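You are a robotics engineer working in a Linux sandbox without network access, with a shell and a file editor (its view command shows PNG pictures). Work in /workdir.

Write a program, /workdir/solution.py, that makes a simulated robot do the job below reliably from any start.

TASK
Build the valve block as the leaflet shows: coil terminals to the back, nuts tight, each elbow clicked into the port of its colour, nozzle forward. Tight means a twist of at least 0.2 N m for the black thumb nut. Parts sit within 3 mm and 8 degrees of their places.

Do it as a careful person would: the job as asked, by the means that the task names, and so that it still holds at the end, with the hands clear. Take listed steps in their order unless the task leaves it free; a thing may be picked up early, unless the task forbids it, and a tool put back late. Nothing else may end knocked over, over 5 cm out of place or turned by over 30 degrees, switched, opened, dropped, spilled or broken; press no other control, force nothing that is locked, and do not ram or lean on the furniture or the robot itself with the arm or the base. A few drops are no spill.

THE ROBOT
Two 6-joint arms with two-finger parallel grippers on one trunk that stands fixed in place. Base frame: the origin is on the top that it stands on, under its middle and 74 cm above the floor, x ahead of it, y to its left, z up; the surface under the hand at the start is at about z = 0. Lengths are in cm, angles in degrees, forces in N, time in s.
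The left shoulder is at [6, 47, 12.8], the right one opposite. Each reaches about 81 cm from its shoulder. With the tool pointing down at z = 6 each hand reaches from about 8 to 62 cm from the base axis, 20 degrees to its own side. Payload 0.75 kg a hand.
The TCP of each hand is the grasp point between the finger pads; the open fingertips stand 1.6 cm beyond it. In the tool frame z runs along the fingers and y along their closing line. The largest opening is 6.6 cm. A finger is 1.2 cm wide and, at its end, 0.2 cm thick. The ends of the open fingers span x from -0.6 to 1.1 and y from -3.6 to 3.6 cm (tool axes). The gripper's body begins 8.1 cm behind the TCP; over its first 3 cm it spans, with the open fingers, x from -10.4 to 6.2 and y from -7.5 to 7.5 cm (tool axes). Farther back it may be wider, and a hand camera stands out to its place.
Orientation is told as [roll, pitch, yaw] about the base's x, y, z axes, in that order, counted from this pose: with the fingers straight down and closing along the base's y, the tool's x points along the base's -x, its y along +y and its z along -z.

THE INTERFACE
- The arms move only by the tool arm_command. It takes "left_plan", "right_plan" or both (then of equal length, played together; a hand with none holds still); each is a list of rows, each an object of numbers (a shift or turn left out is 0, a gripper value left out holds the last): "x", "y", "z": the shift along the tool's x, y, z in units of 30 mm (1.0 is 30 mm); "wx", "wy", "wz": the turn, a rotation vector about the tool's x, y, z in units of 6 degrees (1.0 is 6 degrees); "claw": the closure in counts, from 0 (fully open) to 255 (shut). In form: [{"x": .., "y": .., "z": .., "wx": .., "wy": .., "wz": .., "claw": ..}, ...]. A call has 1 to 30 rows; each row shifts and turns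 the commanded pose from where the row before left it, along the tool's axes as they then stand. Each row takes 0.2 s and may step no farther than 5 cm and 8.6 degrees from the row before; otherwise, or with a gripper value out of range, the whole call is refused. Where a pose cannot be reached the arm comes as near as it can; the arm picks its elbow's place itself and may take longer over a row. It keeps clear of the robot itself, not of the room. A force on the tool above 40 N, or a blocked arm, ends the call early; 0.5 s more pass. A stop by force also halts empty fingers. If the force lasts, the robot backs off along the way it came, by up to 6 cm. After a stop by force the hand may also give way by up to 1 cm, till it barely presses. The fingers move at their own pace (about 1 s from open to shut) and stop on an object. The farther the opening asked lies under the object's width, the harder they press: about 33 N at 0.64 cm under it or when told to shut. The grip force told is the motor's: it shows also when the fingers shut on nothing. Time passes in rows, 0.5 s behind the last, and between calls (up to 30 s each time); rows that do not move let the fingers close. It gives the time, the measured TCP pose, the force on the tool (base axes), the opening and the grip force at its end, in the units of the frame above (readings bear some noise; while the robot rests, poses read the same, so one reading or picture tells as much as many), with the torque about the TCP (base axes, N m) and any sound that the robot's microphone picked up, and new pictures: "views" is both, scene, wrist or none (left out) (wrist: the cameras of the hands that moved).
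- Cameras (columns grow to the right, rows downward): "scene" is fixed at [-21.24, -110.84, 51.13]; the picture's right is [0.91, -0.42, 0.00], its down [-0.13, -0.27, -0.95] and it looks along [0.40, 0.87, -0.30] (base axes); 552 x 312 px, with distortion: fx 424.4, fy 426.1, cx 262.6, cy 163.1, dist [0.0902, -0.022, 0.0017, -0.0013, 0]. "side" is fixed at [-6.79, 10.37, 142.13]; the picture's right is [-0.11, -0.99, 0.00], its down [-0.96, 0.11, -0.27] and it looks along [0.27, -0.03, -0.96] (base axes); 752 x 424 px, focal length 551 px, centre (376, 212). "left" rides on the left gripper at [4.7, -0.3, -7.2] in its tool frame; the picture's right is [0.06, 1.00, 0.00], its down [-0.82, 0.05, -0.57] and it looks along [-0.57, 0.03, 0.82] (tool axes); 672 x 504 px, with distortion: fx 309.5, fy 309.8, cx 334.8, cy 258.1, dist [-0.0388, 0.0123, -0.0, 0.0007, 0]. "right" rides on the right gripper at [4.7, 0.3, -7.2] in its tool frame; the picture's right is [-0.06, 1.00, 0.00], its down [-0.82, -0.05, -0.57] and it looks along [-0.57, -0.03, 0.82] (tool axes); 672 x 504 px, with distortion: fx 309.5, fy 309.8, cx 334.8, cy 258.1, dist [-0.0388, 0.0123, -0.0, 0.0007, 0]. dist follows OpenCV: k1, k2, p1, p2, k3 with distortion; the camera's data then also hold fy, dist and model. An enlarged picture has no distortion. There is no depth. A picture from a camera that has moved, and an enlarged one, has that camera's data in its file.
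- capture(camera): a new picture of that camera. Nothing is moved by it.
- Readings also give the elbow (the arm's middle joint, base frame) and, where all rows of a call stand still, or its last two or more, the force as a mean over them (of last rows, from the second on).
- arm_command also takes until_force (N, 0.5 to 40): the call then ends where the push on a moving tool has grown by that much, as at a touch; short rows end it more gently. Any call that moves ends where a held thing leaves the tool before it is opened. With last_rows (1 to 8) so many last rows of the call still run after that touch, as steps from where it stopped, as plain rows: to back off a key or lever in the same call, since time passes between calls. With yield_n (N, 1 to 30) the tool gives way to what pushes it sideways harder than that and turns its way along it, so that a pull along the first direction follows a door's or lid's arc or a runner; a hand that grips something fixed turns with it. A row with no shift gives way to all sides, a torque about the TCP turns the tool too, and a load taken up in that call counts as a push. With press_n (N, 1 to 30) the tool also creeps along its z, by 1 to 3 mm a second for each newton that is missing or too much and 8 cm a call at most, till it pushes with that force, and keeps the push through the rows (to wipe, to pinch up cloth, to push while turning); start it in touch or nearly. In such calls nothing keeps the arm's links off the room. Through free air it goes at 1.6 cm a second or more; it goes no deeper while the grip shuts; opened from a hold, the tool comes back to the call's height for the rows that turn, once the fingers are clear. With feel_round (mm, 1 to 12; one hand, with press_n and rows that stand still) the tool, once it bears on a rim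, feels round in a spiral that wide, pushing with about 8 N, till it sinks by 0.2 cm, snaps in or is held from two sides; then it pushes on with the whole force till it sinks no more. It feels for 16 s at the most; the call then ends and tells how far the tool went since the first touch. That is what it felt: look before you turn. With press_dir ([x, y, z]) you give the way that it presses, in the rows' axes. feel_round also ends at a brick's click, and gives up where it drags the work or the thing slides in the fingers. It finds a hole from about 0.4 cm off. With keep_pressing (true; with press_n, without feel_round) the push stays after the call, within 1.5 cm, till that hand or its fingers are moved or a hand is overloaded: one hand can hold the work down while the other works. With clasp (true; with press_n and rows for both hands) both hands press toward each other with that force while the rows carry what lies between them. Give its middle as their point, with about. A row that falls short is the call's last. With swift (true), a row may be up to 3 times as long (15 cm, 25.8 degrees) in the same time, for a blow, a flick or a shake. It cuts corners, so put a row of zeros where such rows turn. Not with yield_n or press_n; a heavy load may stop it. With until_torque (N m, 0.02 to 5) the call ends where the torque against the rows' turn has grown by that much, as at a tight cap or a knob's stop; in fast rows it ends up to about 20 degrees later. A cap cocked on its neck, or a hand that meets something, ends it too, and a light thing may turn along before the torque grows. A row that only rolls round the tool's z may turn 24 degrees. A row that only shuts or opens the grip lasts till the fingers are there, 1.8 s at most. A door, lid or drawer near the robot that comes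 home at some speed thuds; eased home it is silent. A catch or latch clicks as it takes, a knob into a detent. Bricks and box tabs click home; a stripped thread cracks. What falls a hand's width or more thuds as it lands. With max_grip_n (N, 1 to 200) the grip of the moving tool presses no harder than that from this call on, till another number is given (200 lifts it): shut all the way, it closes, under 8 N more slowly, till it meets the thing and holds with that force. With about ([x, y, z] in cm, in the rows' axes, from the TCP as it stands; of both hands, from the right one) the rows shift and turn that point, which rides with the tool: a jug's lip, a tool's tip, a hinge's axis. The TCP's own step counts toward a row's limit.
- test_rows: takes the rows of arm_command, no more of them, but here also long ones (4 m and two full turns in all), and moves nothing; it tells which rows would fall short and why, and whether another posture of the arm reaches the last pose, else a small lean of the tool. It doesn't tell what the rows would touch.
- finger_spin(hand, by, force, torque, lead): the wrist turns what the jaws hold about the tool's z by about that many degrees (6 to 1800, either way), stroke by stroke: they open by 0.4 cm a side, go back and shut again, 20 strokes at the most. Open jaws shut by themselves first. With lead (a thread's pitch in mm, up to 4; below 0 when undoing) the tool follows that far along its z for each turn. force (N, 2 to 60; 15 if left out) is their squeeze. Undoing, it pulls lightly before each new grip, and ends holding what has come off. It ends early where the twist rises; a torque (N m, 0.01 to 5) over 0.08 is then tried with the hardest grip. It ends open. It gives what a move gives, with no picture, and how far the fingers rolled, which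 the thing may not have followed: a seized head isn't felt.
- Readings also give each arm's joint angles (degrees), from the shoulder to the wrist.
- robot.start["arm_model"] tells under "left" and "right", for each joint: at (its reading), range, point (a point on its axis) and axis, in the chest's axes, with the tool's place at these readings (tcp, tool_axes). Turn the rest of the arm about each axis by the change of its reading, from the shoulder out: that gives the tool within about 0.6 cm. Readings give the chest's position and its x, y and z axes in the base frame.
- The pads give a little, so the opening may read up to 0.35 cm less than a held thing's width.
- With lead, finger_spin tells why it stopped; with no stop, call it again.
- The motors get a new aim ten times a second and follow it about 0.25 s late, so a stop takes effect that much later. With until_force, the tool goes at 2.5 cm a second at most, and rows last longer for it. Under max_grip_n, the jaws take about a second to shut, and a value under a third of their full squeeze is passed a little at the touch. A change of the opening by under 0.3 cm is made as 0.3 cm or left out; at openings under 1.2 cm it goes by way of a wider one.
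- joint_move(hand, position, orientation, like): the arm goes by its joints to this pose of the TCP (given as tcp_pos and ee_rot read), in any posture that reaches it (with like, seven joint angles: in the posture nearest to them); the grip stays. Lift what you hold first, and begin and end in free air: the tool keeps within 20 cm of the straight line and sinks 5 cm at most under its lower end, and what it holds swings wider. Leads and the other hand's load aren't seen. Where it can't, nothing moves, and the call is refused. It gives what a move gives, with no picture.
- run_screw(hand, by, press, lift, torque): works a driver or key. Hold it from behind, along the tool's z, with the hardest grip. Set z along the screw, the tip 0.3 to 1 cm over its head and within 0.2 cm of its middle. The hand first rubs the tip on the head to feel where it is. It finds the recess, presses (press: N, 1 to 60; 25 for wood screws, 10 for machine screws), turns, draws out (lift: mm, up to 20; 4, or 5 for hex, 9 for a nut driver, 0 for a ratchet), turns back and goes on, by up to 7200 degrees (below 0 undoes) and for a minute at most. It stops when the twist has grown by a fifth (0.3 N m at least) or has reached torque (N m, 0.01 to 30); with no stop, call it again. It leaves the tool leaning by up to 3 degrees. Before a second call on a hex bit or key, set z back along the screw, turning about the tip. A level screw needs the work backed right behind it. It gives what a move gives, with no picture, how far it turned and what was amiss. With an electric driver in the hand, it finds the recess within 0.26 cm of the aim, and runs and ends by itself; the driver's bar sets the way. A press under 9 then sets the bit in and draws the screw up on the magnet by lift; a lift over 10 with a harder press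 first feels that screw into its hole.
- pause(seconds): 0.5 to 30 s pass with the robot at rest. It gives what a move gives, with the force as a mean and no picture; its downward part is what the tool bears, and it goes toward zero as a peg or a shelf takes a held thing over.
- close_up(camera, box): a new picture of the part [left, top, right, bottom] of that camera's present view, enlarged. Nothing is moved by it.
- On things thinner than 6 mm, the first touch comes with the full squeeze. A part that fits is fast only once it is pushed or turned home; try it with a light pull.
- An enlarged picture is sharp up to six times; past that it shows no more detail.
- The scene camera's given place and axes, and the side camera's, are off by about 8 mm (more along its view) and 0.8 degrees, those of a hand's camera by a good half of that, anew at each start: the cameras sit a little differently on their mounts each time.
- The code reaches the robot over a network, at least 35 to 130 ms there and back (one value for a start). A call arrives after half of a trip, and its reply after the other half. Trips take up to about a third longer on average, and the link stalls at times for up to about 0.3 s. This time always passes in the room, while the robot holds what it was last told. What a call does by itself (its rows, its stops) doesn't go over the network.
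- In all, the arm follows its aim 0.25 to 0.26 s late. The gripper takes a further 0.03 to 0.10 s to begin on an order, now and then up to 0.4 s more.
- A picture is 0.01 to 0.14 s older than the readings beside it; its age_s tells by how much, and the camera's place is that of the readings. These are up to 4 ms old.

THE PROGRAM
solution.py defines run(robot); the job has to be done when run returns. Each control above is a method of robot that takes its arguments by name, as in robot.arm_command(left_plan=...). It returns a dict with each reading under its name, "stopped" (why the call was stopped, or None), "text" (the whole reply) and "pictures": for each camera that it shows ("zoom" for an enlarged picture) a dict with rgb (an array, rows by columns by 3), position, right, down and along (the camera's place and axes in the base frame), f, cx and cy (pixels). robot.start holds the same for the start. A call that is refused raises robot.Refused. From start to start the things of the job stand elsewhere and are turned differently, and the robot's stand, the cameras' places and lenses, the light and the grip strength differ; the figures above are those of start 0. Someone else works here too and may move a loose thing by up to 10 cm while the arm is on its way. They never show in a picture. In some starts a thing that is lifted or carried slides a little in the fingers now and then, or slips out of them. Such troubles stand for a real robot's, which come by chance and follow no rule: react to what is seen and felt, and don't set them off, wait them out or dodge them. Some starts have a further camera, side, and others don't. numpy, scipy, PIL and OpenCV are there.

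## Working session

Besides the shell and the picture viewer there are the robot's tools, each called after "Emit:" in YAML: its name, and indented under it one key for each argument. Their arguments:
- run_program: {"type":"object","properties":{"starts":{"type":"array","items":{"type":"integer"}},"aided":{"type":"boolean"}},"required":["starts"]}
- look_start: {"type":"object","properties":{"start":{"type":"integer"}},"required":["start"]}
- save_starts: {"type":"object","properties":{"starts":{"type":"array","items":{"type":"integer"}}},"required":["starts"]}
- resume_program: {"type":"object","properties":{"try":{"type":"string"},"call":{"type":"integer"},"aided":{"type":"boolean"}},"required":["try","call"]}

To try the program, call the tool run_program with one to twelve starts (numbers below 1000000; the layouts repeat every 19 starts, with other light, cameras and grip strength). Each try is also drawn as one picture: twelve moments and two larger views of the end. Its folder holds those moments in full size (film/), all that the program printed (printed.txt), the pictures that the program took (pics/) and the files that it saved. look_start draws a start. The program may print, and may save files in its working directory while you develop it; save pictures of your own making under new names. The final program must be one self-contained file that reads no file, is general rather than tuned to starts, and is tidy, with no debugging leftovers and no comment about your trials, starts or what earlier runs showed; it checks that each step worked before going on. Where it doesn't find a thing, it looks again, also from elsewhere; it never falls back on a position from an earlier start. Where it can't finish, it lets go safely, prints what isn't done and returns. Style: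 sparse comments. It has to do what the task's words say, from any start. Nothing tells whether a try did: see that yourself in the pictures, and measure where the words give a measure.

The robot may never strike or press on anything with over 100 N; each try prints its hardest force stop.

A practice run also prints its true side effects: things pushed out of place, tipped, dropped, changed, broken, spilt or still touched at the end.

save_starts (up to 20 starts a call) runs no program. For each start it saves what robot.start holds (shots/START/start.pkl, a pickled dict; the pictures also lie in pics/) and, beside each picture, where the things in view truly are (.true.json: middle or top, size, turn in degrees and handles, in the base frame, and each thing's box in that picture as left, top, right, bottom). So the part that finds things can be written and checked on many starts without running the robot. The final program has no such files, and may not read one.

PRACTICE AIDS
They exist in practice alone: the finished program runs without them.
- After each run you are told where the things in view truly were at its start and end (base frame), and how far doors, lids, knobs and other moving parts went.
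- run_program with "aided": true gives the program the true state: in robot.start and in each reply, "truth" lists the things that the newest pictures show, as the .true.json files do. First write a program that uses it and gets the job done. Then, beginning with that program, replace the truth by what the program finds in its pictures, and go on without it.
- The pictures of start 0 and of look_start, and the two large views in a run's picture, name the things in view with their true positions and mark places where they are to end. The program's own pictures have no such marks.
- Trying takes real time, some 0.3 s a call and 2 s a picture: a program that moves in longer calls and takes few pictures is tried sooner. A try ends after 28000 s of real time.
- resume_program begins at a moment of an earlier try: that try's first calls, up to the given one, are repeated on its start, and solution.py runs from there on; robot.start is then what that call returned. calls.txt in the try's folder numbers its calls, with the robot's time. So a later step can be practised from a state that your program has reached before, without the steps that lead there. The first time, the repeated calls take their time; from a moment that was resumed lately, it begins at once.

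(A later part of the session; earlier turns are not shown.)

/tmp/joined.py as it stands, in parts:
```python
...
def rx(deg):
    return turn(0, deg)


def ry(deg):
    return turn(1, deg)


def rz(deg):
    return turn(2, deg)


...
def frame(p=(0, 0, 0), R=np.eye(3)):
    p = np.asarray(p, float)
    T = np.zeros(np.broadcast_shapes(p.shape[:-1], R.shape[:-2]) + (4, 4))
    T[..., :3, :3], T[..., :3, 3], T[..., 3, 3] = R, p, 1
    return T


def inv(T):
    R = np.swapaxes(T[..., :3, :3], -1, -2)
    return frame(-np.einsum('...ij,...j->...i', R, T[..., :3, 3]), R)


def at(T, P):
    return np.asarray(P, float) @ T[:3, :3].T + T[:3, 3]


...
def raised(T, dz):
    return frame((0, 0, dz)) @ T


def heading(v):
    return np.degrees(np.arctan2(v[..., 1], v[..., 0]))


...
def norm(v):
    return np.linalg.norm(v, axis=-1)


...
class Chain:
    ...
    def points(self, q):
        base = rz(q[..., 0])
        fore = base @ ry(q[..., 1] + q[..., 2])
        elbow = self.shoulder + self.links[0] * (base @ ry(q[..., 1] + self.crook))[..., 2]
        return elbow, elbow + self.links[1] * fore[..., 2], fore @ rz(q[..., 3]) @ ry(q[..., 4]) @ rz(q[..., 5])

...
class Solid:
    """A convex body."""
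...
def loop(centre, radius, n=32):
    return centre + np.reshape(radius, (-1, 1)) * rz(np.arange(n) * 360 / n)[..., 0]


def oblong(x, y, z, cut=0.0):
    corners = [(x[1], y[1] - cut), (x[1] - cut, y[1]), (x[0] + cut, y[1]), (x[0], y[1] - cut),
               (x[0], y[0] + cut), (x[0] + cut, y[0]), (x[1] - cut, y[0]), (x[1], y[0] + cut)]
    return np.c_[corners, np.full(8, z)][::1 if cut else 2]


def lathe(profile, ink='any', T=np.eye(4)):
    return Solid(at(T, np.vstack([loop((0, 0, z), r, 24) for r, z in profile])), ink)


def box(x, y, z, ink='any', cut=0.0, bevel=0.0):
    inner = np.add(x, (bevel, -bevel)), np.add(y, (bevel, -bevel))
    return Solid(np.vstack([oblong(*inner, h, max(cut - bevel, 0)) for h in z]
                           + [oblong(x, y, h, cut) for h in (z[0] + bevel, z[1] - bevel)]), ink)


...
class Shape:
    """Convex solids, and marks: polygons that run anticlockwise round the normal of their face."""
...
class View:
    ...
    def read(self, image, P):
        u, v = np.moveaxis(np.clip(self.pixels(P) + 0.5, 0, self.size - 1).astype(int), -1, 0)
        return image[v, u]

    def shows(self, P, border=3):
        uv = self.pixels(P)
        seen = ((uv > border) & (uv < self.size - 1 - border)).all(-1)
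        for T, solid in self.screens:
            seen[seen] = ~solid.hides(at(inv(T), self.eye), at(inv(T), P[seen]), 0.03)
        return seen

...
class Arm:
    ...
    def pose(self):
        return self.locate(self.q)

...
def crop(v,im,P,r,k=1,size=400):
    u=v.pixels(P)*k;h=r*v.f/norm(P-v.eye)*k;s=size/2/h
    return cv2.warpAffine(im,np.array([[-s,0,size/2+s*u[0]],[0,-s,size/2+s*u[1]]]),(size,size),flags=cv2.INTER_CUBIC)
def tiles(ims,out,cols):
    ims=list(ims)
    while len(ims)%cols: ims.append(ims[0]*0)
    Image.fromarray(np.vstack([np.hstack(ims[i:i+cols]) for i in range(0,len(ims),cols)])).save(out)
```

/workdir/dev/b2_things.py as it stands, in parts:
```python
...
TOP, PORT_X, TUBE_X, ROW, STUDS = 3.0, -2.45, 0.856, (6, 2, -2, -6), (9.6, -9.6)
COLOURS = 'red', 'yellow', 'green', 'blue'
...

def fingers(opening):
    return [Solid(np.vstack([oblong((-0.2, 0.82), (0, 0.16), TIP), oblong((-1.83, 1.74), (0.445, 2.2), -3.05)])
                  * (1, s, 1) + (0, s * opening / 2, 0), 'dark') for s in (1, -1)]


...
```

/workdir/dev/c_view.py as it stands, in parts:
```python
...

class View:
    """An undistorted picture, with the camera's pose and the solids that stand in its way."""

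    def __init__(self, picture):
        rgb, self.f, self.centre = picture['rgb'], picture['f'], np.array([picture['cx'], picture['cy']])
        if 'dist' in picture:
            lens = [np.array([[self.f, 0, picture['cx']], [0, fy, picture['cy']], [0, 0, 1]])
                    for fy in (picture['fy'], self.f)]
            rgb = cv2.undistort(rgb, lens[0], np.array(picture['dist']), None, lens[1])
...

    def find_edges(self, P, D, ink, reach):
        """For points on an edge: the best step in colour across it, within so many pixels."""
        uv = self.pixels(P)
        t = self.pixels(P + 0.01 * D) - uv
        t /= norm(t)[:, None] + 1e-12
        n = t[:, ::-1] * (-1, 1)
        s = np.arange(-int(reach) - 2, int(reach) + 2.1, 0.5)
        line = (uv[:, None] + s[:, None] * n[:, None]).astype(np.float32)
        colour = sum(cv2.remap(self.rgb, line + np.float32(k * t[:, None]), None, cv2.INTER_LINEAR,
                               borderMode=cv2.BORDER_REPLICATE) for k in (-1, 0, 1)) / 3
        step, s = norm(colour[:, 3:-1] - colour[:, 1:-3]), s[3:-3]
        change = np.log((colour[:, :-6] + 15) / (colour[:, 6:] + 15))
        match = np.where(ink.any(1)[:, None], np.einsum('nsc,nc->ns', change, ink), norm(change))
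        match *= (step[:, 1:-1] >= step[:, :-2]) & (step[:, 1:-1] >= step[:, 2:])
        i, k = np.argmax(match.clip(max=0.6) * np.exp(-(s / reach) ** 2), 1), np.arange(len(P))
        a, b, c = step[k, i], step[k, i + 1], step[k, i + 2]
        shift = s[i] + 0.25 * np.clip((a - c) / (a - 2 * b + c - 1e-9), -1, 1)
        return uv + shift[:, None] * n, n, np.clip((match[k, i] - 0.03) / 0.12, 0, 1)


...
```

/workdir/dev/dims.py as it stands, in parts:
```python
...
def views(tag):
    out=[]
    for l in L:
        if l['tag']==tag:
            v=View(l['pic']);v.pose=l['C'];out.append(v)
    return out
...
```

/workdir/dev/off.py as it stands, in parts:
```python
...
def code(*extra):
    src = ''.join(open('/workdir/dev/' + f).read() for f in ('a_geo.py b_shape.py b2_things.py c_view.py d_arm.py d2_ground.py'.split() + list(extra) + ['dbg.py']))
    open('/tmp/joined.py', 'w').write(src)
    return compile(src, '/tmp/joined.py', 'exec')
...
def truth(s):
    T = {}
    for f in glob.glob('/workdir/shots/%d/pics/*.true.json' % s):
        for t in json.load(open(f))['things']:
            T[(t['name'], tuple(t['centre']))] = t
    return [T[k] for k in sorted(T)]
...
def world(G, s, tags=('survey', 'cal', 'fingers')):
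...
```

View /tmp/a.png

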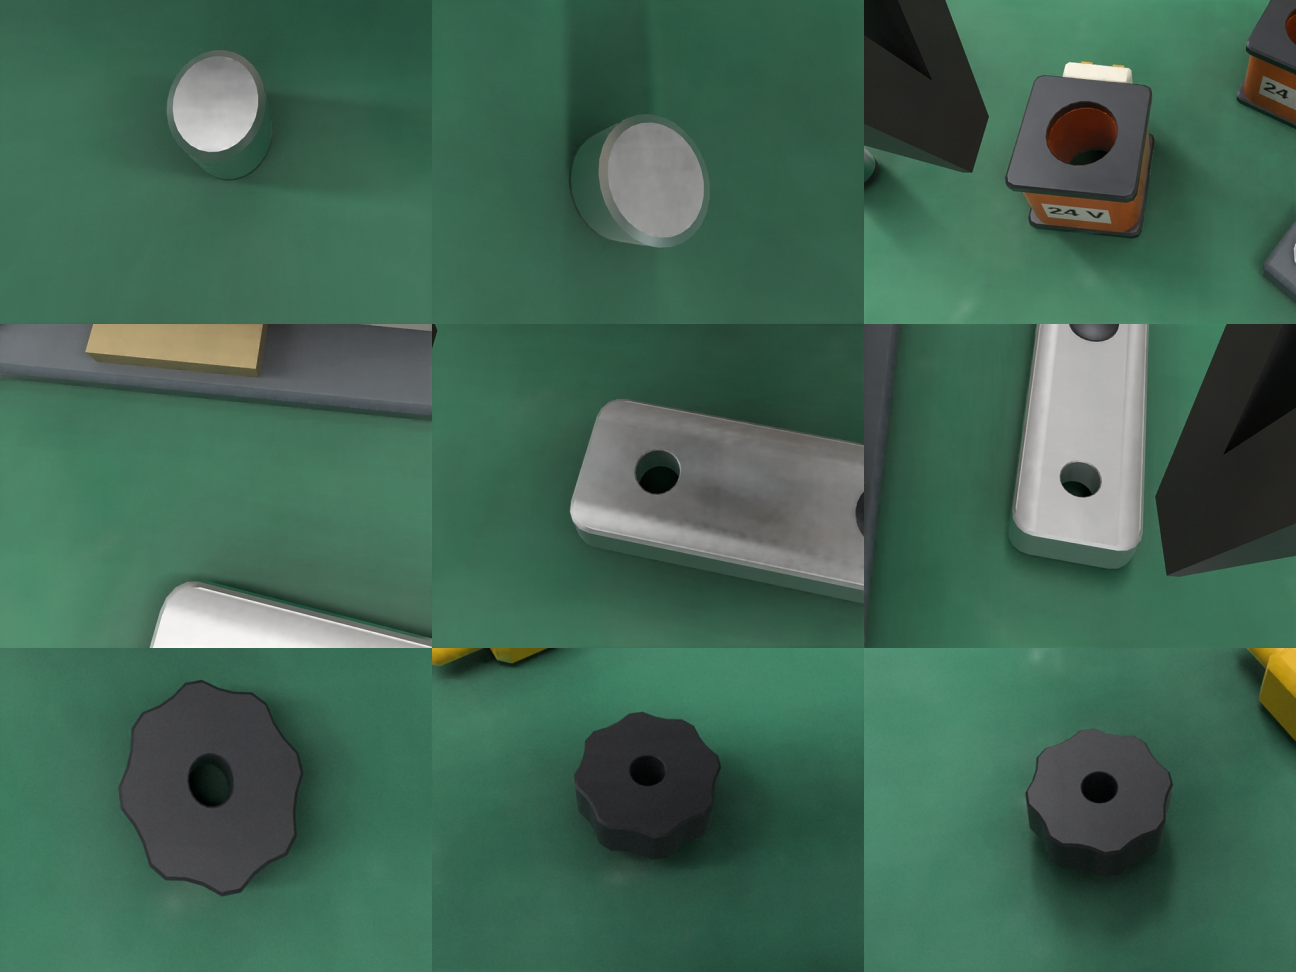

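```bash
cd /workdir/dev; cat > t9.py <<'E'
from off import *
exec(code('e_data.py'))
import collections
S=collections.defaultdict(list);M=[]
for s in range(19):
    job=world(globals(),s,('survey',));T=truth(s)
    for v in job.views:
        c=v.chroma[::4,::4].reshape(-1,2);g=v.rgb[::4,::4,1].ravel();m=(c[:,0]<-.3)&(np.abs(c[:,1]+.24)<.3)&(g>40)
        mc=np.median(c[m],0);mg=np.median(g[m]);M.append([s,*mc,mg,*np.percentile(c[m]-mc,[1,99],axis=0).T.ravel(),*np.percentile(g[m]/mg,[1,99])])
        for t in T:
            x,y,z=t['centre'];n=t['name'];R=frame((x,y,0),rz(t['yaw']))
            if 'nut' in n: P=loop((x,y,1.5),.85,8)
            elif 'plunger' in n: P=np.array([[x,y,2.7]])
            elif 'bar' in n: P=at(R,[(k,0,.9) for k in(-8,-4,0,4,8)])
            elif 'elbow' in n: P=np.array([[x,y,z+.3]])
            elif 'coil' in n: P=at(R,[(a,b-.25,2.8) for a in(-1,1) for b in(-1,1)])
            else: continue
            if v.shows(P,8).all() and (v.eye-P[0])[2]/norm(v.eye-P[0])>.75:
                if 'plunger' in n:
                    Q=P+np.array([(a,b,0) for a in(-.3,0,.3) for b in(-.3,0,.3)]);P=Q[[np.argmax(v.read(v.chroma,Q)[:,0])]]
                S[n].append([*(np.median(v.read(v.chroma,P),0)),*(np.median(v.read(v.chroma,P),0)-mc),np.median(v.read(v.rgb,P)[:,1])/mg])
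        P=at(job.block,[(6.5,-23,1.9),(6.5,-27.5,1.9),(6.5,-32,1.9)])
        if v.shows(P,8).all(): S['wood'].append([*(np.median(v.read(v.chroma,P),0)),*(np.median(v.read(v.chroma,P),0)-mc),np.median(v.read(v.rgb,P)[:,1])/mg])
print(np.percentile(M,[0,5,50,95,100],axis=0).round(2))
for n,x in S.items(): print(n,len(x),*np.percentile(x,[5,50,95],axis=0).T.round(2))
E
python3 t9.py
```

```text
[[  0.    -0.74  -0.34  94.84  -0.2    0.11  -0.11   0.04   0.25   1.05]
 [  0.35  -0.67  -0.28 107.32  -0.18   0.15  -0.05   0.04   0.29   1.07]
 [  9.    -0.59  -0.24 130.61  -0.14   0.21  -0.03   0.07   0.51   1.15]
 [ 17.65  -0.52  -0.17 171.66  -0.08   0.32  -0.02   0.13   0.61   1.23]
 [ 18.    -0.44  -0.14 184.57  -0.07   0.42  -0.02   0.21   0.68   1.35]]
clamp bar 23 [-0.05 -0.01  0.04] [-0.04  0.    0.03] [0.55 0.58 0.61] [0.22 0.24 0.25] [1.27 1.51 1.84]
valve coil 197 [-0.15 -0.05  0.01] [-0.05  0.02  0.1 ] [0.45 0.53 0.57] [0.21 0.27 0.28] [0.48 0.62 0.84]
valve plunger 217 [-0.09 -0.02  0.02] [-0.03 -0.    0.07] [0.53 0.56 0.6 ] [0.2  0.24 0.26] [0.99 1.44 1.98]
black thumb nut 102 [-0.09 -0.02  0.02] [-0.04  0.02  0.06] [0.55 0.58 0.6 ] [0.24 0.25 0.26] [0.45 0.53 0.75]
blue hose elbow 61 [-0.8  -0.56 -0.39] [-0.12  0.46  0.62] [-0.18  0.04  0.19] [0.11 0.69 0.87] [0.43 0.64 0.85]
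green hose elbow 58 [-1.04 -0.8  -0.6 ] [-0.59 -0.45 -0.33] [-0.41 -0.2  -0.03] [-0.34 -0.2  -0.07] [0.58 0.84 1.15]
red hose elbow 53 [-0.43  0.35  1.05] [-0.27 -0.19 -0.04] [0.16 1.   1.65] [0.   0.05 0.16] [0.28 0.51 0.69]
yellow hose elbow 60 [-0.25  0.05  0.19] [-1.6  -0.8  -0.51] [0.28 0.65 0.79] [-1.34 -0.55 -0.21] [0.61 1.02 1.42]
wood 75 [0.01 0.1  0.22] [-0.38 -0.3  -0.23] [0.67 0.71 0.73] [-0.08 -0.06 -0.03] [1.3  1.38 1.49]
```

```bash
cd /workdir/dev; cat > t10.py <<'E'
from off import *
exec(code('e_data.py'))
xs=np.arange(7,-10,-1.);ys=np.arange(7,-8,-1.);zs=np.arange(0,30,.5)
P=np.stack(np.meshgrid(xs,ys,zs,indexing='ij'),-1);free=np.zeros(P.shape[:3],int)
for s in (2,5,8,9,17,18,6,4,15):
    job=world(globals(),s)
    for v in job.views:
        m=(v.chroma[...,0]<-.38)&(v.rgb[...,1]>50);m=cv2.erode(m.astype(np.uint8),np.ones((3,3)))>0
        v.screens=[];free+=v.shows(P)&v.read(m,P)
H=((free<2)*zs).max(-1)
print('   ',ys.astype(int))
for x,h in zip(xs,H): print('%3d'%x,np.ceil(h).astype(int))
job=world(globals(),18);V=[v for v in job.views if v.shows(np.array([[0,0,3.]]),60).all()]
tiles([crop(v,v.raw,np.array([0,0,4.]),10,size=330) for v in V[:4]],'/tmp/a.png',4)
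E
python3 t10.py
```

```text
    [ 7  6  5  4  3  2  1  0 -1 -2 -3 -4 -5 -6 -7]
  7 [30 30 30 30 30 30 30 30 30 30 30 30 30 30 30]
  6 [30 30 30 30 30 30 30 30 30 30 30 30 30 30 30]
  5 [30 30 30 30 30 30 30 30 30 30 30 30 30 30 30]
  4 [30 30 30 30 30 30 30 30 30 30 30 30 30 30 30]
  3 [30 30 30 30 30 30 30 30 30 30 30 30 30 30 30]
  2 [30 30 30 30 30 30 30 30 30 30 30 30 30 30 30]
  1 [30 30 30 30 30 30 30 30 30 30 30 30 30 30 30]
  0 [30 30 30 30 30 30 30 30 30 30 30 30 30 30 30]
 -1 [30 30 30 30 30 30 30 30 30 30 30 30 30 30 30]
 -2 [30 30 30 30 30 30 30 30 30 30 30 30 30 30 30]
 -3 [30 30 30 30 30 30 30 30 30 30 30 30 30 30 30]
 -4 [30 30 30 30 30 30 30 30 30 30 30 30 30 30 30]
 -5 [30 30 30 30 30 30 30 30 30 30 30 30 30 30 30]
 -6 [30 30 30 30 30 30 30 30 30 30 30 30 30 30 30]
 -7 [30 30 30 30 30 30 30 30 30 30 30 30 30 30 30]
 -8 [30 30 30 30 30 30 30 30 30 30 30 30 30 30 30]
 -9 [30 30 30 30 30 30 30 30 30 30 30 30 30 30 30]
```

View /tmp/a.png

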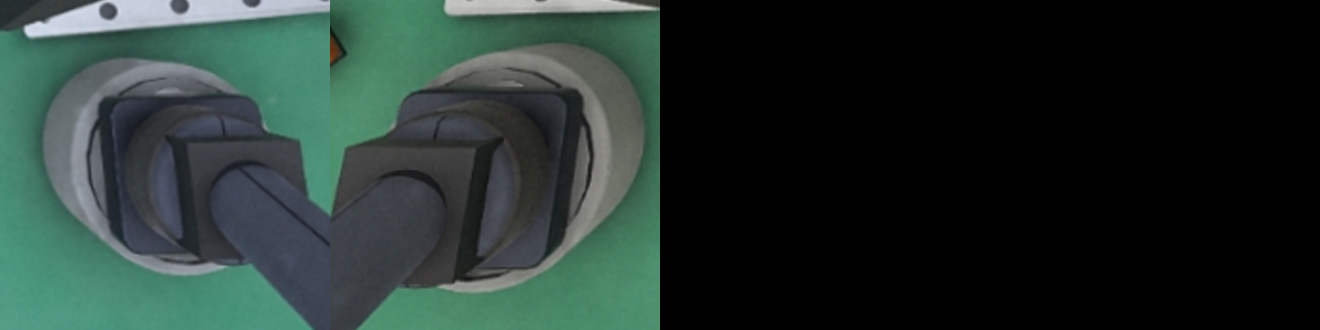

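```bash
cd /workdir/dev; sed -i 's/^H=.*/H=np.cumprod(free<2,-1).sum(-1)*.5/; s/^job=world(globals(),18).*//; s/^tiles.*//' t10.py; python3 t10.py; python3 - <<'E'
import pickle
from PIL import Image
import numpy as np,cv2
ims=[]
for s in (18,9):
    d=pickle.load(open(f'/workdir/shots/{s}/start.pkl','rb'))
    ims.append(cv2.resize(d['pictures']['scene']['rgb'][40:312,40:380],None,fx=1.8,fy=1.8,interpolation=cv2.INTER_CUBIC))
Image.fromarray(np.hstack(ims)).save('/tmp/a.png')
E
```

```text
    [ 7  6  5  4  3  2  1  0 -1 -2 -3 -4 -5 -6 -7]
  7 [0 0 0 0 0 0 0 0 0 0 0 0 0 0 0]
  6 [0 0 0 0 0 0 0 0 0 0 0 0 0 0 0]
  5 [0 0 0 0 0 0 0 0 0 0 0 0 0 0 0]
  4 [ 0  0  0  0  0  7  9 11 10  7  0  0  0  0  0]
  3 [ 0  0  0  0  7  9 10 12 11  9  7  0  0  0  0]
  2 [ 0  0  0  6  8 11 12 14 12 11  8  6  0  0  0]
  1 [ 0  0  0  8  9 11 12 14 12 11  9  8  0  0  0]
  0 [ 0  0  0  8  9 11 14 16 14 11 10  8  7  0  0]
 -1 [ 0  0  0  8 11 14 17 19 17 14 12  9  7  0  0]
 -2 [ 0  0  0 11 12 12 11 30 30 11 12 12  0  0  0]
 -3 [ 0  0  0  0 10 10  9  9  9 10 10  9  0  0  0]
 -4 [0 0 0 0 0 7 6 7 7 7 7 0 0 0 0]
 -5 [0 0 0 0 0 0 4 5 4 4 0 0 0 0 0]
 -6 [0 0 0 0 0 0 0 2 0 0 0 0 0 0 0]
 -7 [0 0 0 0 0 0 0 0 0 0 0 0 0 0 0]
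 -8 [0 0 0 0 0 0 0 0 0 0 0 0 0 0 0]
 -9 [0 0 0 0 0 0 0 0 0 0 0 0 0 0 0]
```

View /tmp/a.png

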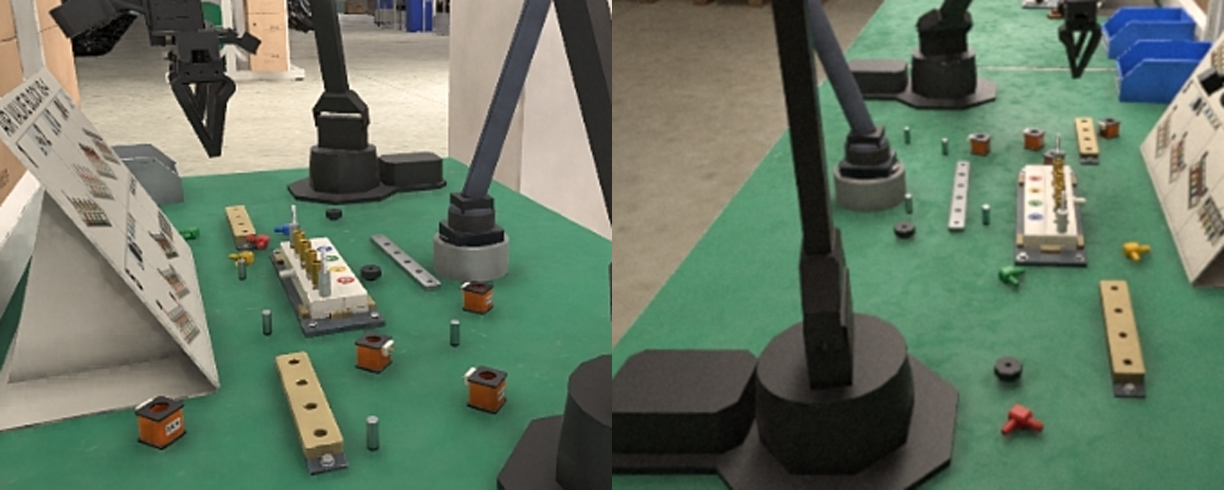

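```bash
cd /workdir/dev; python3 - <<'E'
s=open('b2_things.py').read()
s=s.replace('''def fingers(opening):''','''BLOCK_BULK = [box((-5.1, 4), (-13.8, 13.8), (0, 1)), box((-4.8, 3.8), (-12.3, 12.3), (0, 1.9)),
              box((-3.9, 3.2), (-11.7, 11.7), (0, TOP)), box((3, 5.4), (-0.7, 0.7), (0, 2.3))]
TENT = Solid(np.vstack([oblong((0, 19.3), (-21, 21), 0), oblong((9.3, 10), (-21, 21), 26.5)]))
MAST = [lathe([(r, 0), (r, z)], T=frame((x, 0, 0)))
        for x, r, z in ((0, 4.9, 7.5), (0, 3.3, 12), (-0.7, 2.2, 18), (-3.2, 2.2, 27), (-7.5, 3.5, 60))]
FEET = [lathe([(r, 0), (r, z)]) for r, z in ((11.5, 2), (8, 10), (5.5, 25))]
HOLES = np.array([(0, y, 1.9) for y in (6.6, 2.2, -2.2, -6.6)])


class Kind:
    """What a part looks like, how it can lie and where it can be pinched."""

    def __init__(self, name, shape, patches, rests, pinches=(), twins=(np.eye(3),), turns=range(0, 360, 15)):
        self.name, self.shape, self.patches, self.turns = name, shape, patches, turns
        self.points = np.vstack([solid.points for solid in shape.solids])
        self.middle = (self.points.min(0) + self.points.max(0)) / 2
        self.radius = norm(self.points - self.middle).max()
        self.rests = [frame((0, 0, -(self.points @ R[2]).min()), R) @ frame(-self.middle) for R in rests]
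        self.rests = [raised(T, -at(T, self.points)[:, 2].min()) for T in self.rests]
        self.pinches, self.twins = pinches, frame(self.middle, np.array(twins)) @ frame(-self.middle)


def plunger_kind():
    body = lathe([(0.51, 0.3), (0.51, 2.62), (0.435, 2.7)])
    tip, top = lathe([(0.36, 0), (0.36, 0.2)], 'dark'), loop((0, 0, 2.7), 0.435)
    return Kind('plunger', Shape([body, tip], [(top, 'grey')], 0.05), [(body.points, ''), (top, 'light')], [np.eye(3)],
                [((0, 0, 2.1), rz(a), 1.02, 0) for a in range(0, 180, 15)], turns=[0])


def coil_kind():
    flanges = [box((-1.4, 1.4), (-1.4, 1.4), z, 'dark', 0.14, 0.05) for z in ((0, 0.2), (2.6, 2.8))]
    body = box((-1.28, 1.28), (-1.28, 1.28), (0.2, 2.6), 'orange', 0.22)
    terminal = box((1.3, 1.9), (-0.8, 0.8), (1.7, 2.7), 'light')
    marks = [(P * (1, s, s) + (0, 0, 1.4), ink) for s in (1, -1)
             for P, ink in ((loop((0, 0, 1.4), 0.795), 'dark'), (oblong((-1.35, 1.35), (-1.35, 1.35), 1.4, 0.1), 'light'))]
    patches = [(flange.points, 'dark orange red') for flange in flanges]
    patches += [(body.points, 'orange red wood dark light'), (terminal.points, 'light wood yellow')]
    return Kind('coil', Shape(flanges + [body, terminal], marks), patches, [np.eye(3)],
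                [((0, 0, 2.3), rz(0), 2.8, 0), ((0.25, 0, 2.2), rz(90), 3.3, 2)])


def bar_kind():
    body = box((-1.1, 1.1), (-10.8, 10.8), (0, 0.9), 'any', 0.25, 0.04)
    top = oblong((-1.06, 1.06), (-10.76, 10.76), 0.9, 0.25)
    marks = [(loop((0, y, 0.9), 0.355 if y in STUDS else 0.5), 'dark') for y in STUDS + ROW]
    return Kind('bar', Shape([body], marks + [(top, 'grey')], 0.15), [(body.points, ''), (top, 'light dark')], [np.eye(3)],
                [((0, y, 0.65), rz(90), 2.2, abs(y) / 3) for y in (0, 3, -3, 6, -6)], [rz(0), rz(180)], range(0, 180, 3))


def nut_kind():
    body = lathe([(1.36, 0), (1.36, 1.5)], 'dark')
    rim = loop((0, 0, 1.5), 1.385 - 0.13 * np.abs(np.sin(np.arange(96) * np.pi / 12)) ** 1.4, 96)
    return Kind('nut', Shape([body], [(rim, 'grey'), (loop((0, 0, 1.5), 0.355), 'dark')], 0.08), [(body.points, 'dark')],
                [np.eye(3)], [((0, 0, 0.85), rz(a + 22.5), 2.6, 0) for a in range(0, 180, 45)],
                rz(np.arange(0, 360, 15)), range(0, 45, 15))


def elbow_kind(colour):
    nozzle = frame((0, 0, 1.1), ry(-90))
    solids = [box((-0.8, 0.8), (-0.8, 0.8), (0, 1.9), colour, 0.25, 0.25), lathe([(0.29, -1.4), (0.4, -1.25), (0.4, 0.1)], colour)]
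    solids += [lathe(profile, colour, nozzle) for profile in (
        [(0.32, 0.7), (0.32, 1.4)], [(0.41, 1.3), (0.32, 1.8)], [(0.41, 1.8), (0.275, 2.4)])]
    return Kind(colour + ' elbow', Shape(solids, step=0.08), [(solid.points, colour) for solid in solids],
                [rx(90), rx(-90), ry(90), rx(180)],
                [((0, 0, 1), rz(0), 1.6, 0), ((-0.8, 0, 1.1), rz(90), 3.2, 0.5), ((0, 0, 0.25), rx(90), 3.3, 1)])


def rack_kind():
    top = oblong((-1.55, 1.55), (-8.25, 8.25), 1.9)
    solids = [box((-1.55, 1.55), (-8.25, 8.25), (0.4, 1.9)), box((-1.5, 1.5), (-9.9, 9.9), (0, 0.9))]
    shape = Shape(solids[:1], [(loop(p, 0.43), 'dark') for p in HOLES] + [(top, 'any')])
    return Kind('rack', shape, [(solids[0].points, 'wood yellow'), (top, 'wood')], [np.eye(3)], turns=range(-90, 90, 5))


PLUNGER, COIL, BAR, NUT, RACK = plunger_kind(), coil_kind(), bar_kind(), nut_kind(), rack_kind()
RACK.rests = [np.eye(4)]
ELBOWS = {colour: elbow_kind(colour) for colour in COLOURS}


def fingers(opening):''')
open('b2_things.py','w').write(s)
s=open('c_view.py').read()
s=s.replace('''class View:''','''# Colours as logarithms of red and of blue over green, once the mat's has been brought to its own.
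PALETTE = [('mat', -0.57, -0.25), ('mat', -0.76, -0.29), ('mat', -0.38, -0.16), ('dark', 0, 0), ('dark', -0.08, 0.05),
           ('wood', 0.14, -0.3), ('red', 0.55, -0.05), ('red', 1, -0.1), ('orange', 0.6, -0.75), ('orange', 0.95, -0.7),
           ('yellow', 0.2, -1.35), ('yellow', 0.1, -0.9), ('green', -0.85, -0.48), ('green', -0.58, -0.48),
           ('blue', -0.5, 0.45)]
LABELS = 'unseen', 'mat', 'dark', 'light', 'wood', 'orange', *COLOURS


def colour_table():
    grid = np.stack(np.meshgrid(*[np.arange(-2, 2, 0.025)] * 2, indexing='ij'), -1)
    nearest = np.argmin([norm(grid - entry[1:]) for entry in PALETTE], 0)
    return np.array([LABELS.index(entry[0]) for entry in PALETTE], np.uint8)[nearest]


COLOUR_TABLE = colour_table()


def among(labels, names):
    return np.isin(np.arange(len(LABELS)), [LABELS.index(name) for name in names.split()])[labels]


class View:''')
s=s.replace('''    def find_edges(''','''    def label(self):
        """Names the colour of each pixel; hidden ones and those seen at a glancing angle stay unseen."""
        chroma, green = self.chroma[::4, ::4], self.rgb[::4, ::4, 1]
        mat = (chroma[..., 0] < -0.3) & (np.abs(chroma[..., 1] + 0.24) < 0.2) & (green > 40)
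        cast, light = (np.median(chroma[mat], 0) - PALETTE[0][1:], np.median(green[mat])) if mat.any() else (0, 130)
        i = np.clip((self.chroma - cast + 2) * 40 + 0.5, 0, 159).astype(int)
        self.labels = COLOUR_TABLE[i[..., 0], i[..., 1]]
        self.labels[among(self.labels, 'dark') & (self.rgb[..., 1] > 0.9 * light)] = LABELS.index('light')
        u, v = np.meshgrid(*[(np.arange(n, dtype=np.float32) - c) / self.f for n, c in zip(self.size, self.centre)])
        up = self.pose[2]
        self.labels[(u * up[0] + v * up[1] + up[2] > -0.4 * np.sqrt(u * u + v * v + 1)) | ~self.rgb.any(2)] = 0
        for T, solid in self.screens:
            P = at(inv(self.pose) @ T, solid.points)
            front, back = P[P[:, 2] > 0.5], P[P[:, 2] <= 0.5, None]
            if len(front):
                P = np.vstack([front, (front + (back - front) * (front[:, 2:] - 0.5) / (front - back)[..., 2:]).reshape(-1, 3)])
                rim = cv2.convexHull((P[:, :2] / P[:, 2:] * self.f + self.centre).astype(np.int32))
                cv2.fillConvexPoly(self.labels, rim, 0)
                cv2.polylines(self.labels, [rim], True, 0, 5)

    def flat(self, corner, cell, size):
        """The labels on a level grid, with x down the rows and y along them."""
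        lens = np.array([[self.f, 0, self.centre[0]], [0, self.f, self.centre[1]], [0, 0, 1]])
        grid = np.array([[0, cell, corner[0]], [cell, 0, corner[1]], [0, 0, corner[2]], [0, 0, 1]])
        return cv2.warpPerspective(self.labels, lens @ inv(self.pose)[:3] @ grid, size[::-1],
                                   flags=cv2.INTER_NEAREST | cv2.WARP_INVERSE_MAP)

    def find_edges(''')
open('c_view.py','w').write(s)
E
cat > c2_find.py <<'E'


# ---------------------------------------------------------------- finding things

CORNER, CELL, SIZE = np.array([-15.0, -65.0]), 0.2, (475, 650)


def share(views, names, z):
    """For each cell of the bench: which share of the pictures shows these colours at this height."""
    flats = np.array([view.flat((*CORNER, z), CELL, SIZE) for view in views])
    return (among(flats, names).sum(0) / ((flats > 0).sum(0) + 0.2)).astype(np.float32)


def peaks(image, least, apart):
    n = 2 * int(apart / CELL) + 1
    cells = np.argwhere((image >= cv2.dilate(image, np.ones((n, n)))) & (image > least))
    kept = []
    for cell in sorted(cells, key=lambda cell: -image[tuple(cell)]):
        if all(norm(cell - other) * CELL > apart for other in kept):
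            kept.append(cell)
    return [CORNER + CELL * cell for cell in kept]


def find_tent(bare, block):
    """The middle of the leaflet's front edge: where the bare mat ends behind the block."""
    stencil = np.pad(np.full((40, 210), -1, np.float32), ((8, 0), (8, 8)), constant_values=2)
    options = []
    for yaw in np.arange(-21, 21.1, 1.5):
        T = block @ frame(R=rz(yaw)) @ frame((5, -50, 0))
        warp = np.c_[T[1::-1, 1::-1], (T[1::-1, 3] - CORNER[::-1]) / CELL]
        turned = cv2.warpAffine(bare.astype(np.float32), warp, (500, 130), flags=cv2.WARP_INVERSE_MAP, borderValue=0.5)
        _, score, _, (j, i) = cv2.minMaxLoc(cv2.matchTemplate(turned, stencil, cv2.TM_CCORR))
        options.append((score, T @ frame(((i + 8) * CELL, (j + 113) * CELL, 0))))
    return max(options, key=lambda option: option[0])[1]


def match(kind, spot, views, rests, roam):
    """The poses near a spot, best first, in which the part's colours fit the pictures."""
    centre, cell = np.r_[spot, at(rests[0], kind.points)[:, 2].max() - 0.4], np.clip(kind.radius / 22, 0.07, 0.22)
    half, slide = int((kind.radius + 0.5) / cell), int(roam / cell)
    colours = ' '.join(names for _, names in kind.patches)
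    sheets = []
    for view in sorted(views, key=lambda view: norm(view.eye - centre) ** 2 / view.eye[2]):
        labels = view.flat(centre - np.array([1, 1, 0]) * (half + slide) * cell, cell, (2 * (half + slide) + 1,) * 2)
        if (labels[slide:-slide, slide:-slide] > 0).mean() > 0.4 and labels[half + slide, half + slide]:
            layers = [(2.0 * among(labels, names) - (labels > 0)) * bool(names) for _, names in kind.patches]
            sheets.append((view.eye, np.float32(layers + [-0.7 * among(labels, colours)]), np.float32(labels > 0)))
    found = []
    for rest, yaw in itertools.product(rests, kind.turns) if sheets else ():
        T = frame((*spot, 0), rz(yaw)) @ rest
        patches = [at(T, P) for P, _ in kind.patches]
        total = area = 0
        for eye, layers, seen in sheets[:3]:
            canvas = np.zeros((2 * half + 1,) * 2, np.uint8)
            for i in np.argsort([-norm(P.mean(0) - eye) for P in patches]):
                P = eye + (patches[i] - eye) * (centre[2] - eye[2]) / (patches[i][:, 2:] - eye[2])
                rim = cv2.convexHull(np.int32(((P - centre)[:, 1::-1] / cell + half) * 16))
                cv2.fillConvexPoly(canvas, rim, int(i) + 1, shift=4)
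            painted = np.float32(np.isin(canvas, [i + 1 for i, (_, names) in enumerate(kind.patches) if names]))
            canvas[(cv2.dilate(canvas, np.ones((7, 7))) > 0) & (canvas == 0)] = len(layers)
            total += sum(cv2.matchTemplate(layer, np.float32(canvas == i + 1), cv2.TM_CCORR) for i, layer in enumerate(layers))
            area += 0.8 * cv2.matchTemplate(seen, painted, cv2.TM_CCORR) + 0.2 * painted.sum()
        _, score, _, (j, i) = cv2.minMaxLoc(total / (area + 1))
        found.append((score, frame(((i - slide) * cell, (j - slide) * cell, 0)) @ T))
    return sorted(found, key=lambda pair: -pair[0])
E
cat > t11.py <<'E'
from off import *
exec(code('c2_find.py','e_data.py'))
PAL=np.array([(60,0,60),(0,70,0),(70,70,70),(255,255,255),(200,170,110),(255,128,0),(255,0,0),(255,255,0),(0,255,0),(0,0,255)],np.uint8)
ims=[]
for s in map(int,sys.argv[1:]):
    job=world(globals(),s,('survey','cal'));t0=time.time()
    for v in job.views: v.label()
    t1=time.time()
    bare=share(job.views,'mat',0)>.05
    tent=find_tent(bare,job.block);print(s,at(tent,(9.65,0,0)),heading(tent[:,0]),[(t['centre'],t['yaw']+90) for t in truth(s) if t['name']=='leaflet'],t1-t0,time.time()-t1)
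    ims+=[PAL[job.views[i].labels][::-1,::-1] for i in(1,7)]
    if len(ims)<=2: ims+=[np.pad(np.dstack([bare*255,share(job.views,'dark',1.5)*255,share(job.views,'light',2.7)*255]).astype(np.uint8)[::-1,::-1],((0,29),(0,22),(0,0))),job.views[7].raw[::-1,::-1]]
tiles(ims[:4],'/tmp/a.png',2)
E
python3 t11.py 5 $(seq 0 18)
```

```text
5 [50.78   4.052  0.   ] 1.7550489291564988 [] 0.9504961967468262 0.15724587440490723
0 [65.772  1.088  0.   ] -3.209105765234917 [] 0.7567994594573975 0.13485455513000488
1 [49.222  6.907  0.   ] -4.453220700690526 [] 0.7657122611999512 0.1450061798095703
2 [ 49.731 -10.124   0.   ] -1.1625550032692056 [] 0.7657310962677002 0.13982200622558594
3 [66.613 12.751  0.   ] 1.4965800763389567 [] 0.7757573127746582 0.1443321704864502
4 [50.723 12.649  0.   ] 0.10119642483907416 [] 0.7349023818969727 0.15051531791687012
5 [50.78   4.052  0.   ] 1.7550489291564988 [] 0.5276832580566406 0.08898735046386719
6 [51.274 17.054  0.   ] 1.6590552418401199 [] 0.5258607864379883 0.09992623329162598
7 [56.759  7.599  0.   ] 0.028697043399636437 [] 0.5072150230407715 0.0871744155883789
8 [51.162 -6.683  0.   ] 3.442816795480131 [([50.5, -6.8, 13.3], 3.0)] 0.5318872928619385 0.09374070167541504
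9 [51.596 -1.24   0.   ] 0.39110099238904533 [] 0.5600559711456299 0.08532071113586426
10 [54.582  7.454  0.   ] 3.1588505121114205 [] 0.5146706104278564 0.08623957633972168
11 [48.688 11.167  0.   ] -4.616234669736515 [([48.3, 11.1, 13.3], -4.0)] 0.7241482734680176 0.1404428482055664
12 [64.677 10.881  0.   ] -0.04363911961508415 [([64.1, 10.7, 13.3], -1.0)] 0.5645198822021484 0.0929555892944336
13 [65.893 -3.054  0.   ] 2.9720900080181694 [] 0.5172066688537598 0.08710026741027832
14 [54.61   0.023  0.   ] 0.13755618626887492 [] 0.5183348655700684 0.08981680870056152
15 [51.369  5.906  0.   ] 0.24134110560688646 [] 0.49575328826904297 0.08474278450012207
16 [61.631  6.687  0.   ] -0.007334093755757066 [] 0.6671586036682129 0.11130642890930176
17 [48.465  8.733  0.   ] 6.0097485016518135 [] 0.5498652458190918 0.09102916717529297
18 [45.103  1.197  0.   ] 1.4118699986779801 [([44.5, 1.2, 13.3], 1.0)] 0.48441457748413086 0.08899211883544922
```

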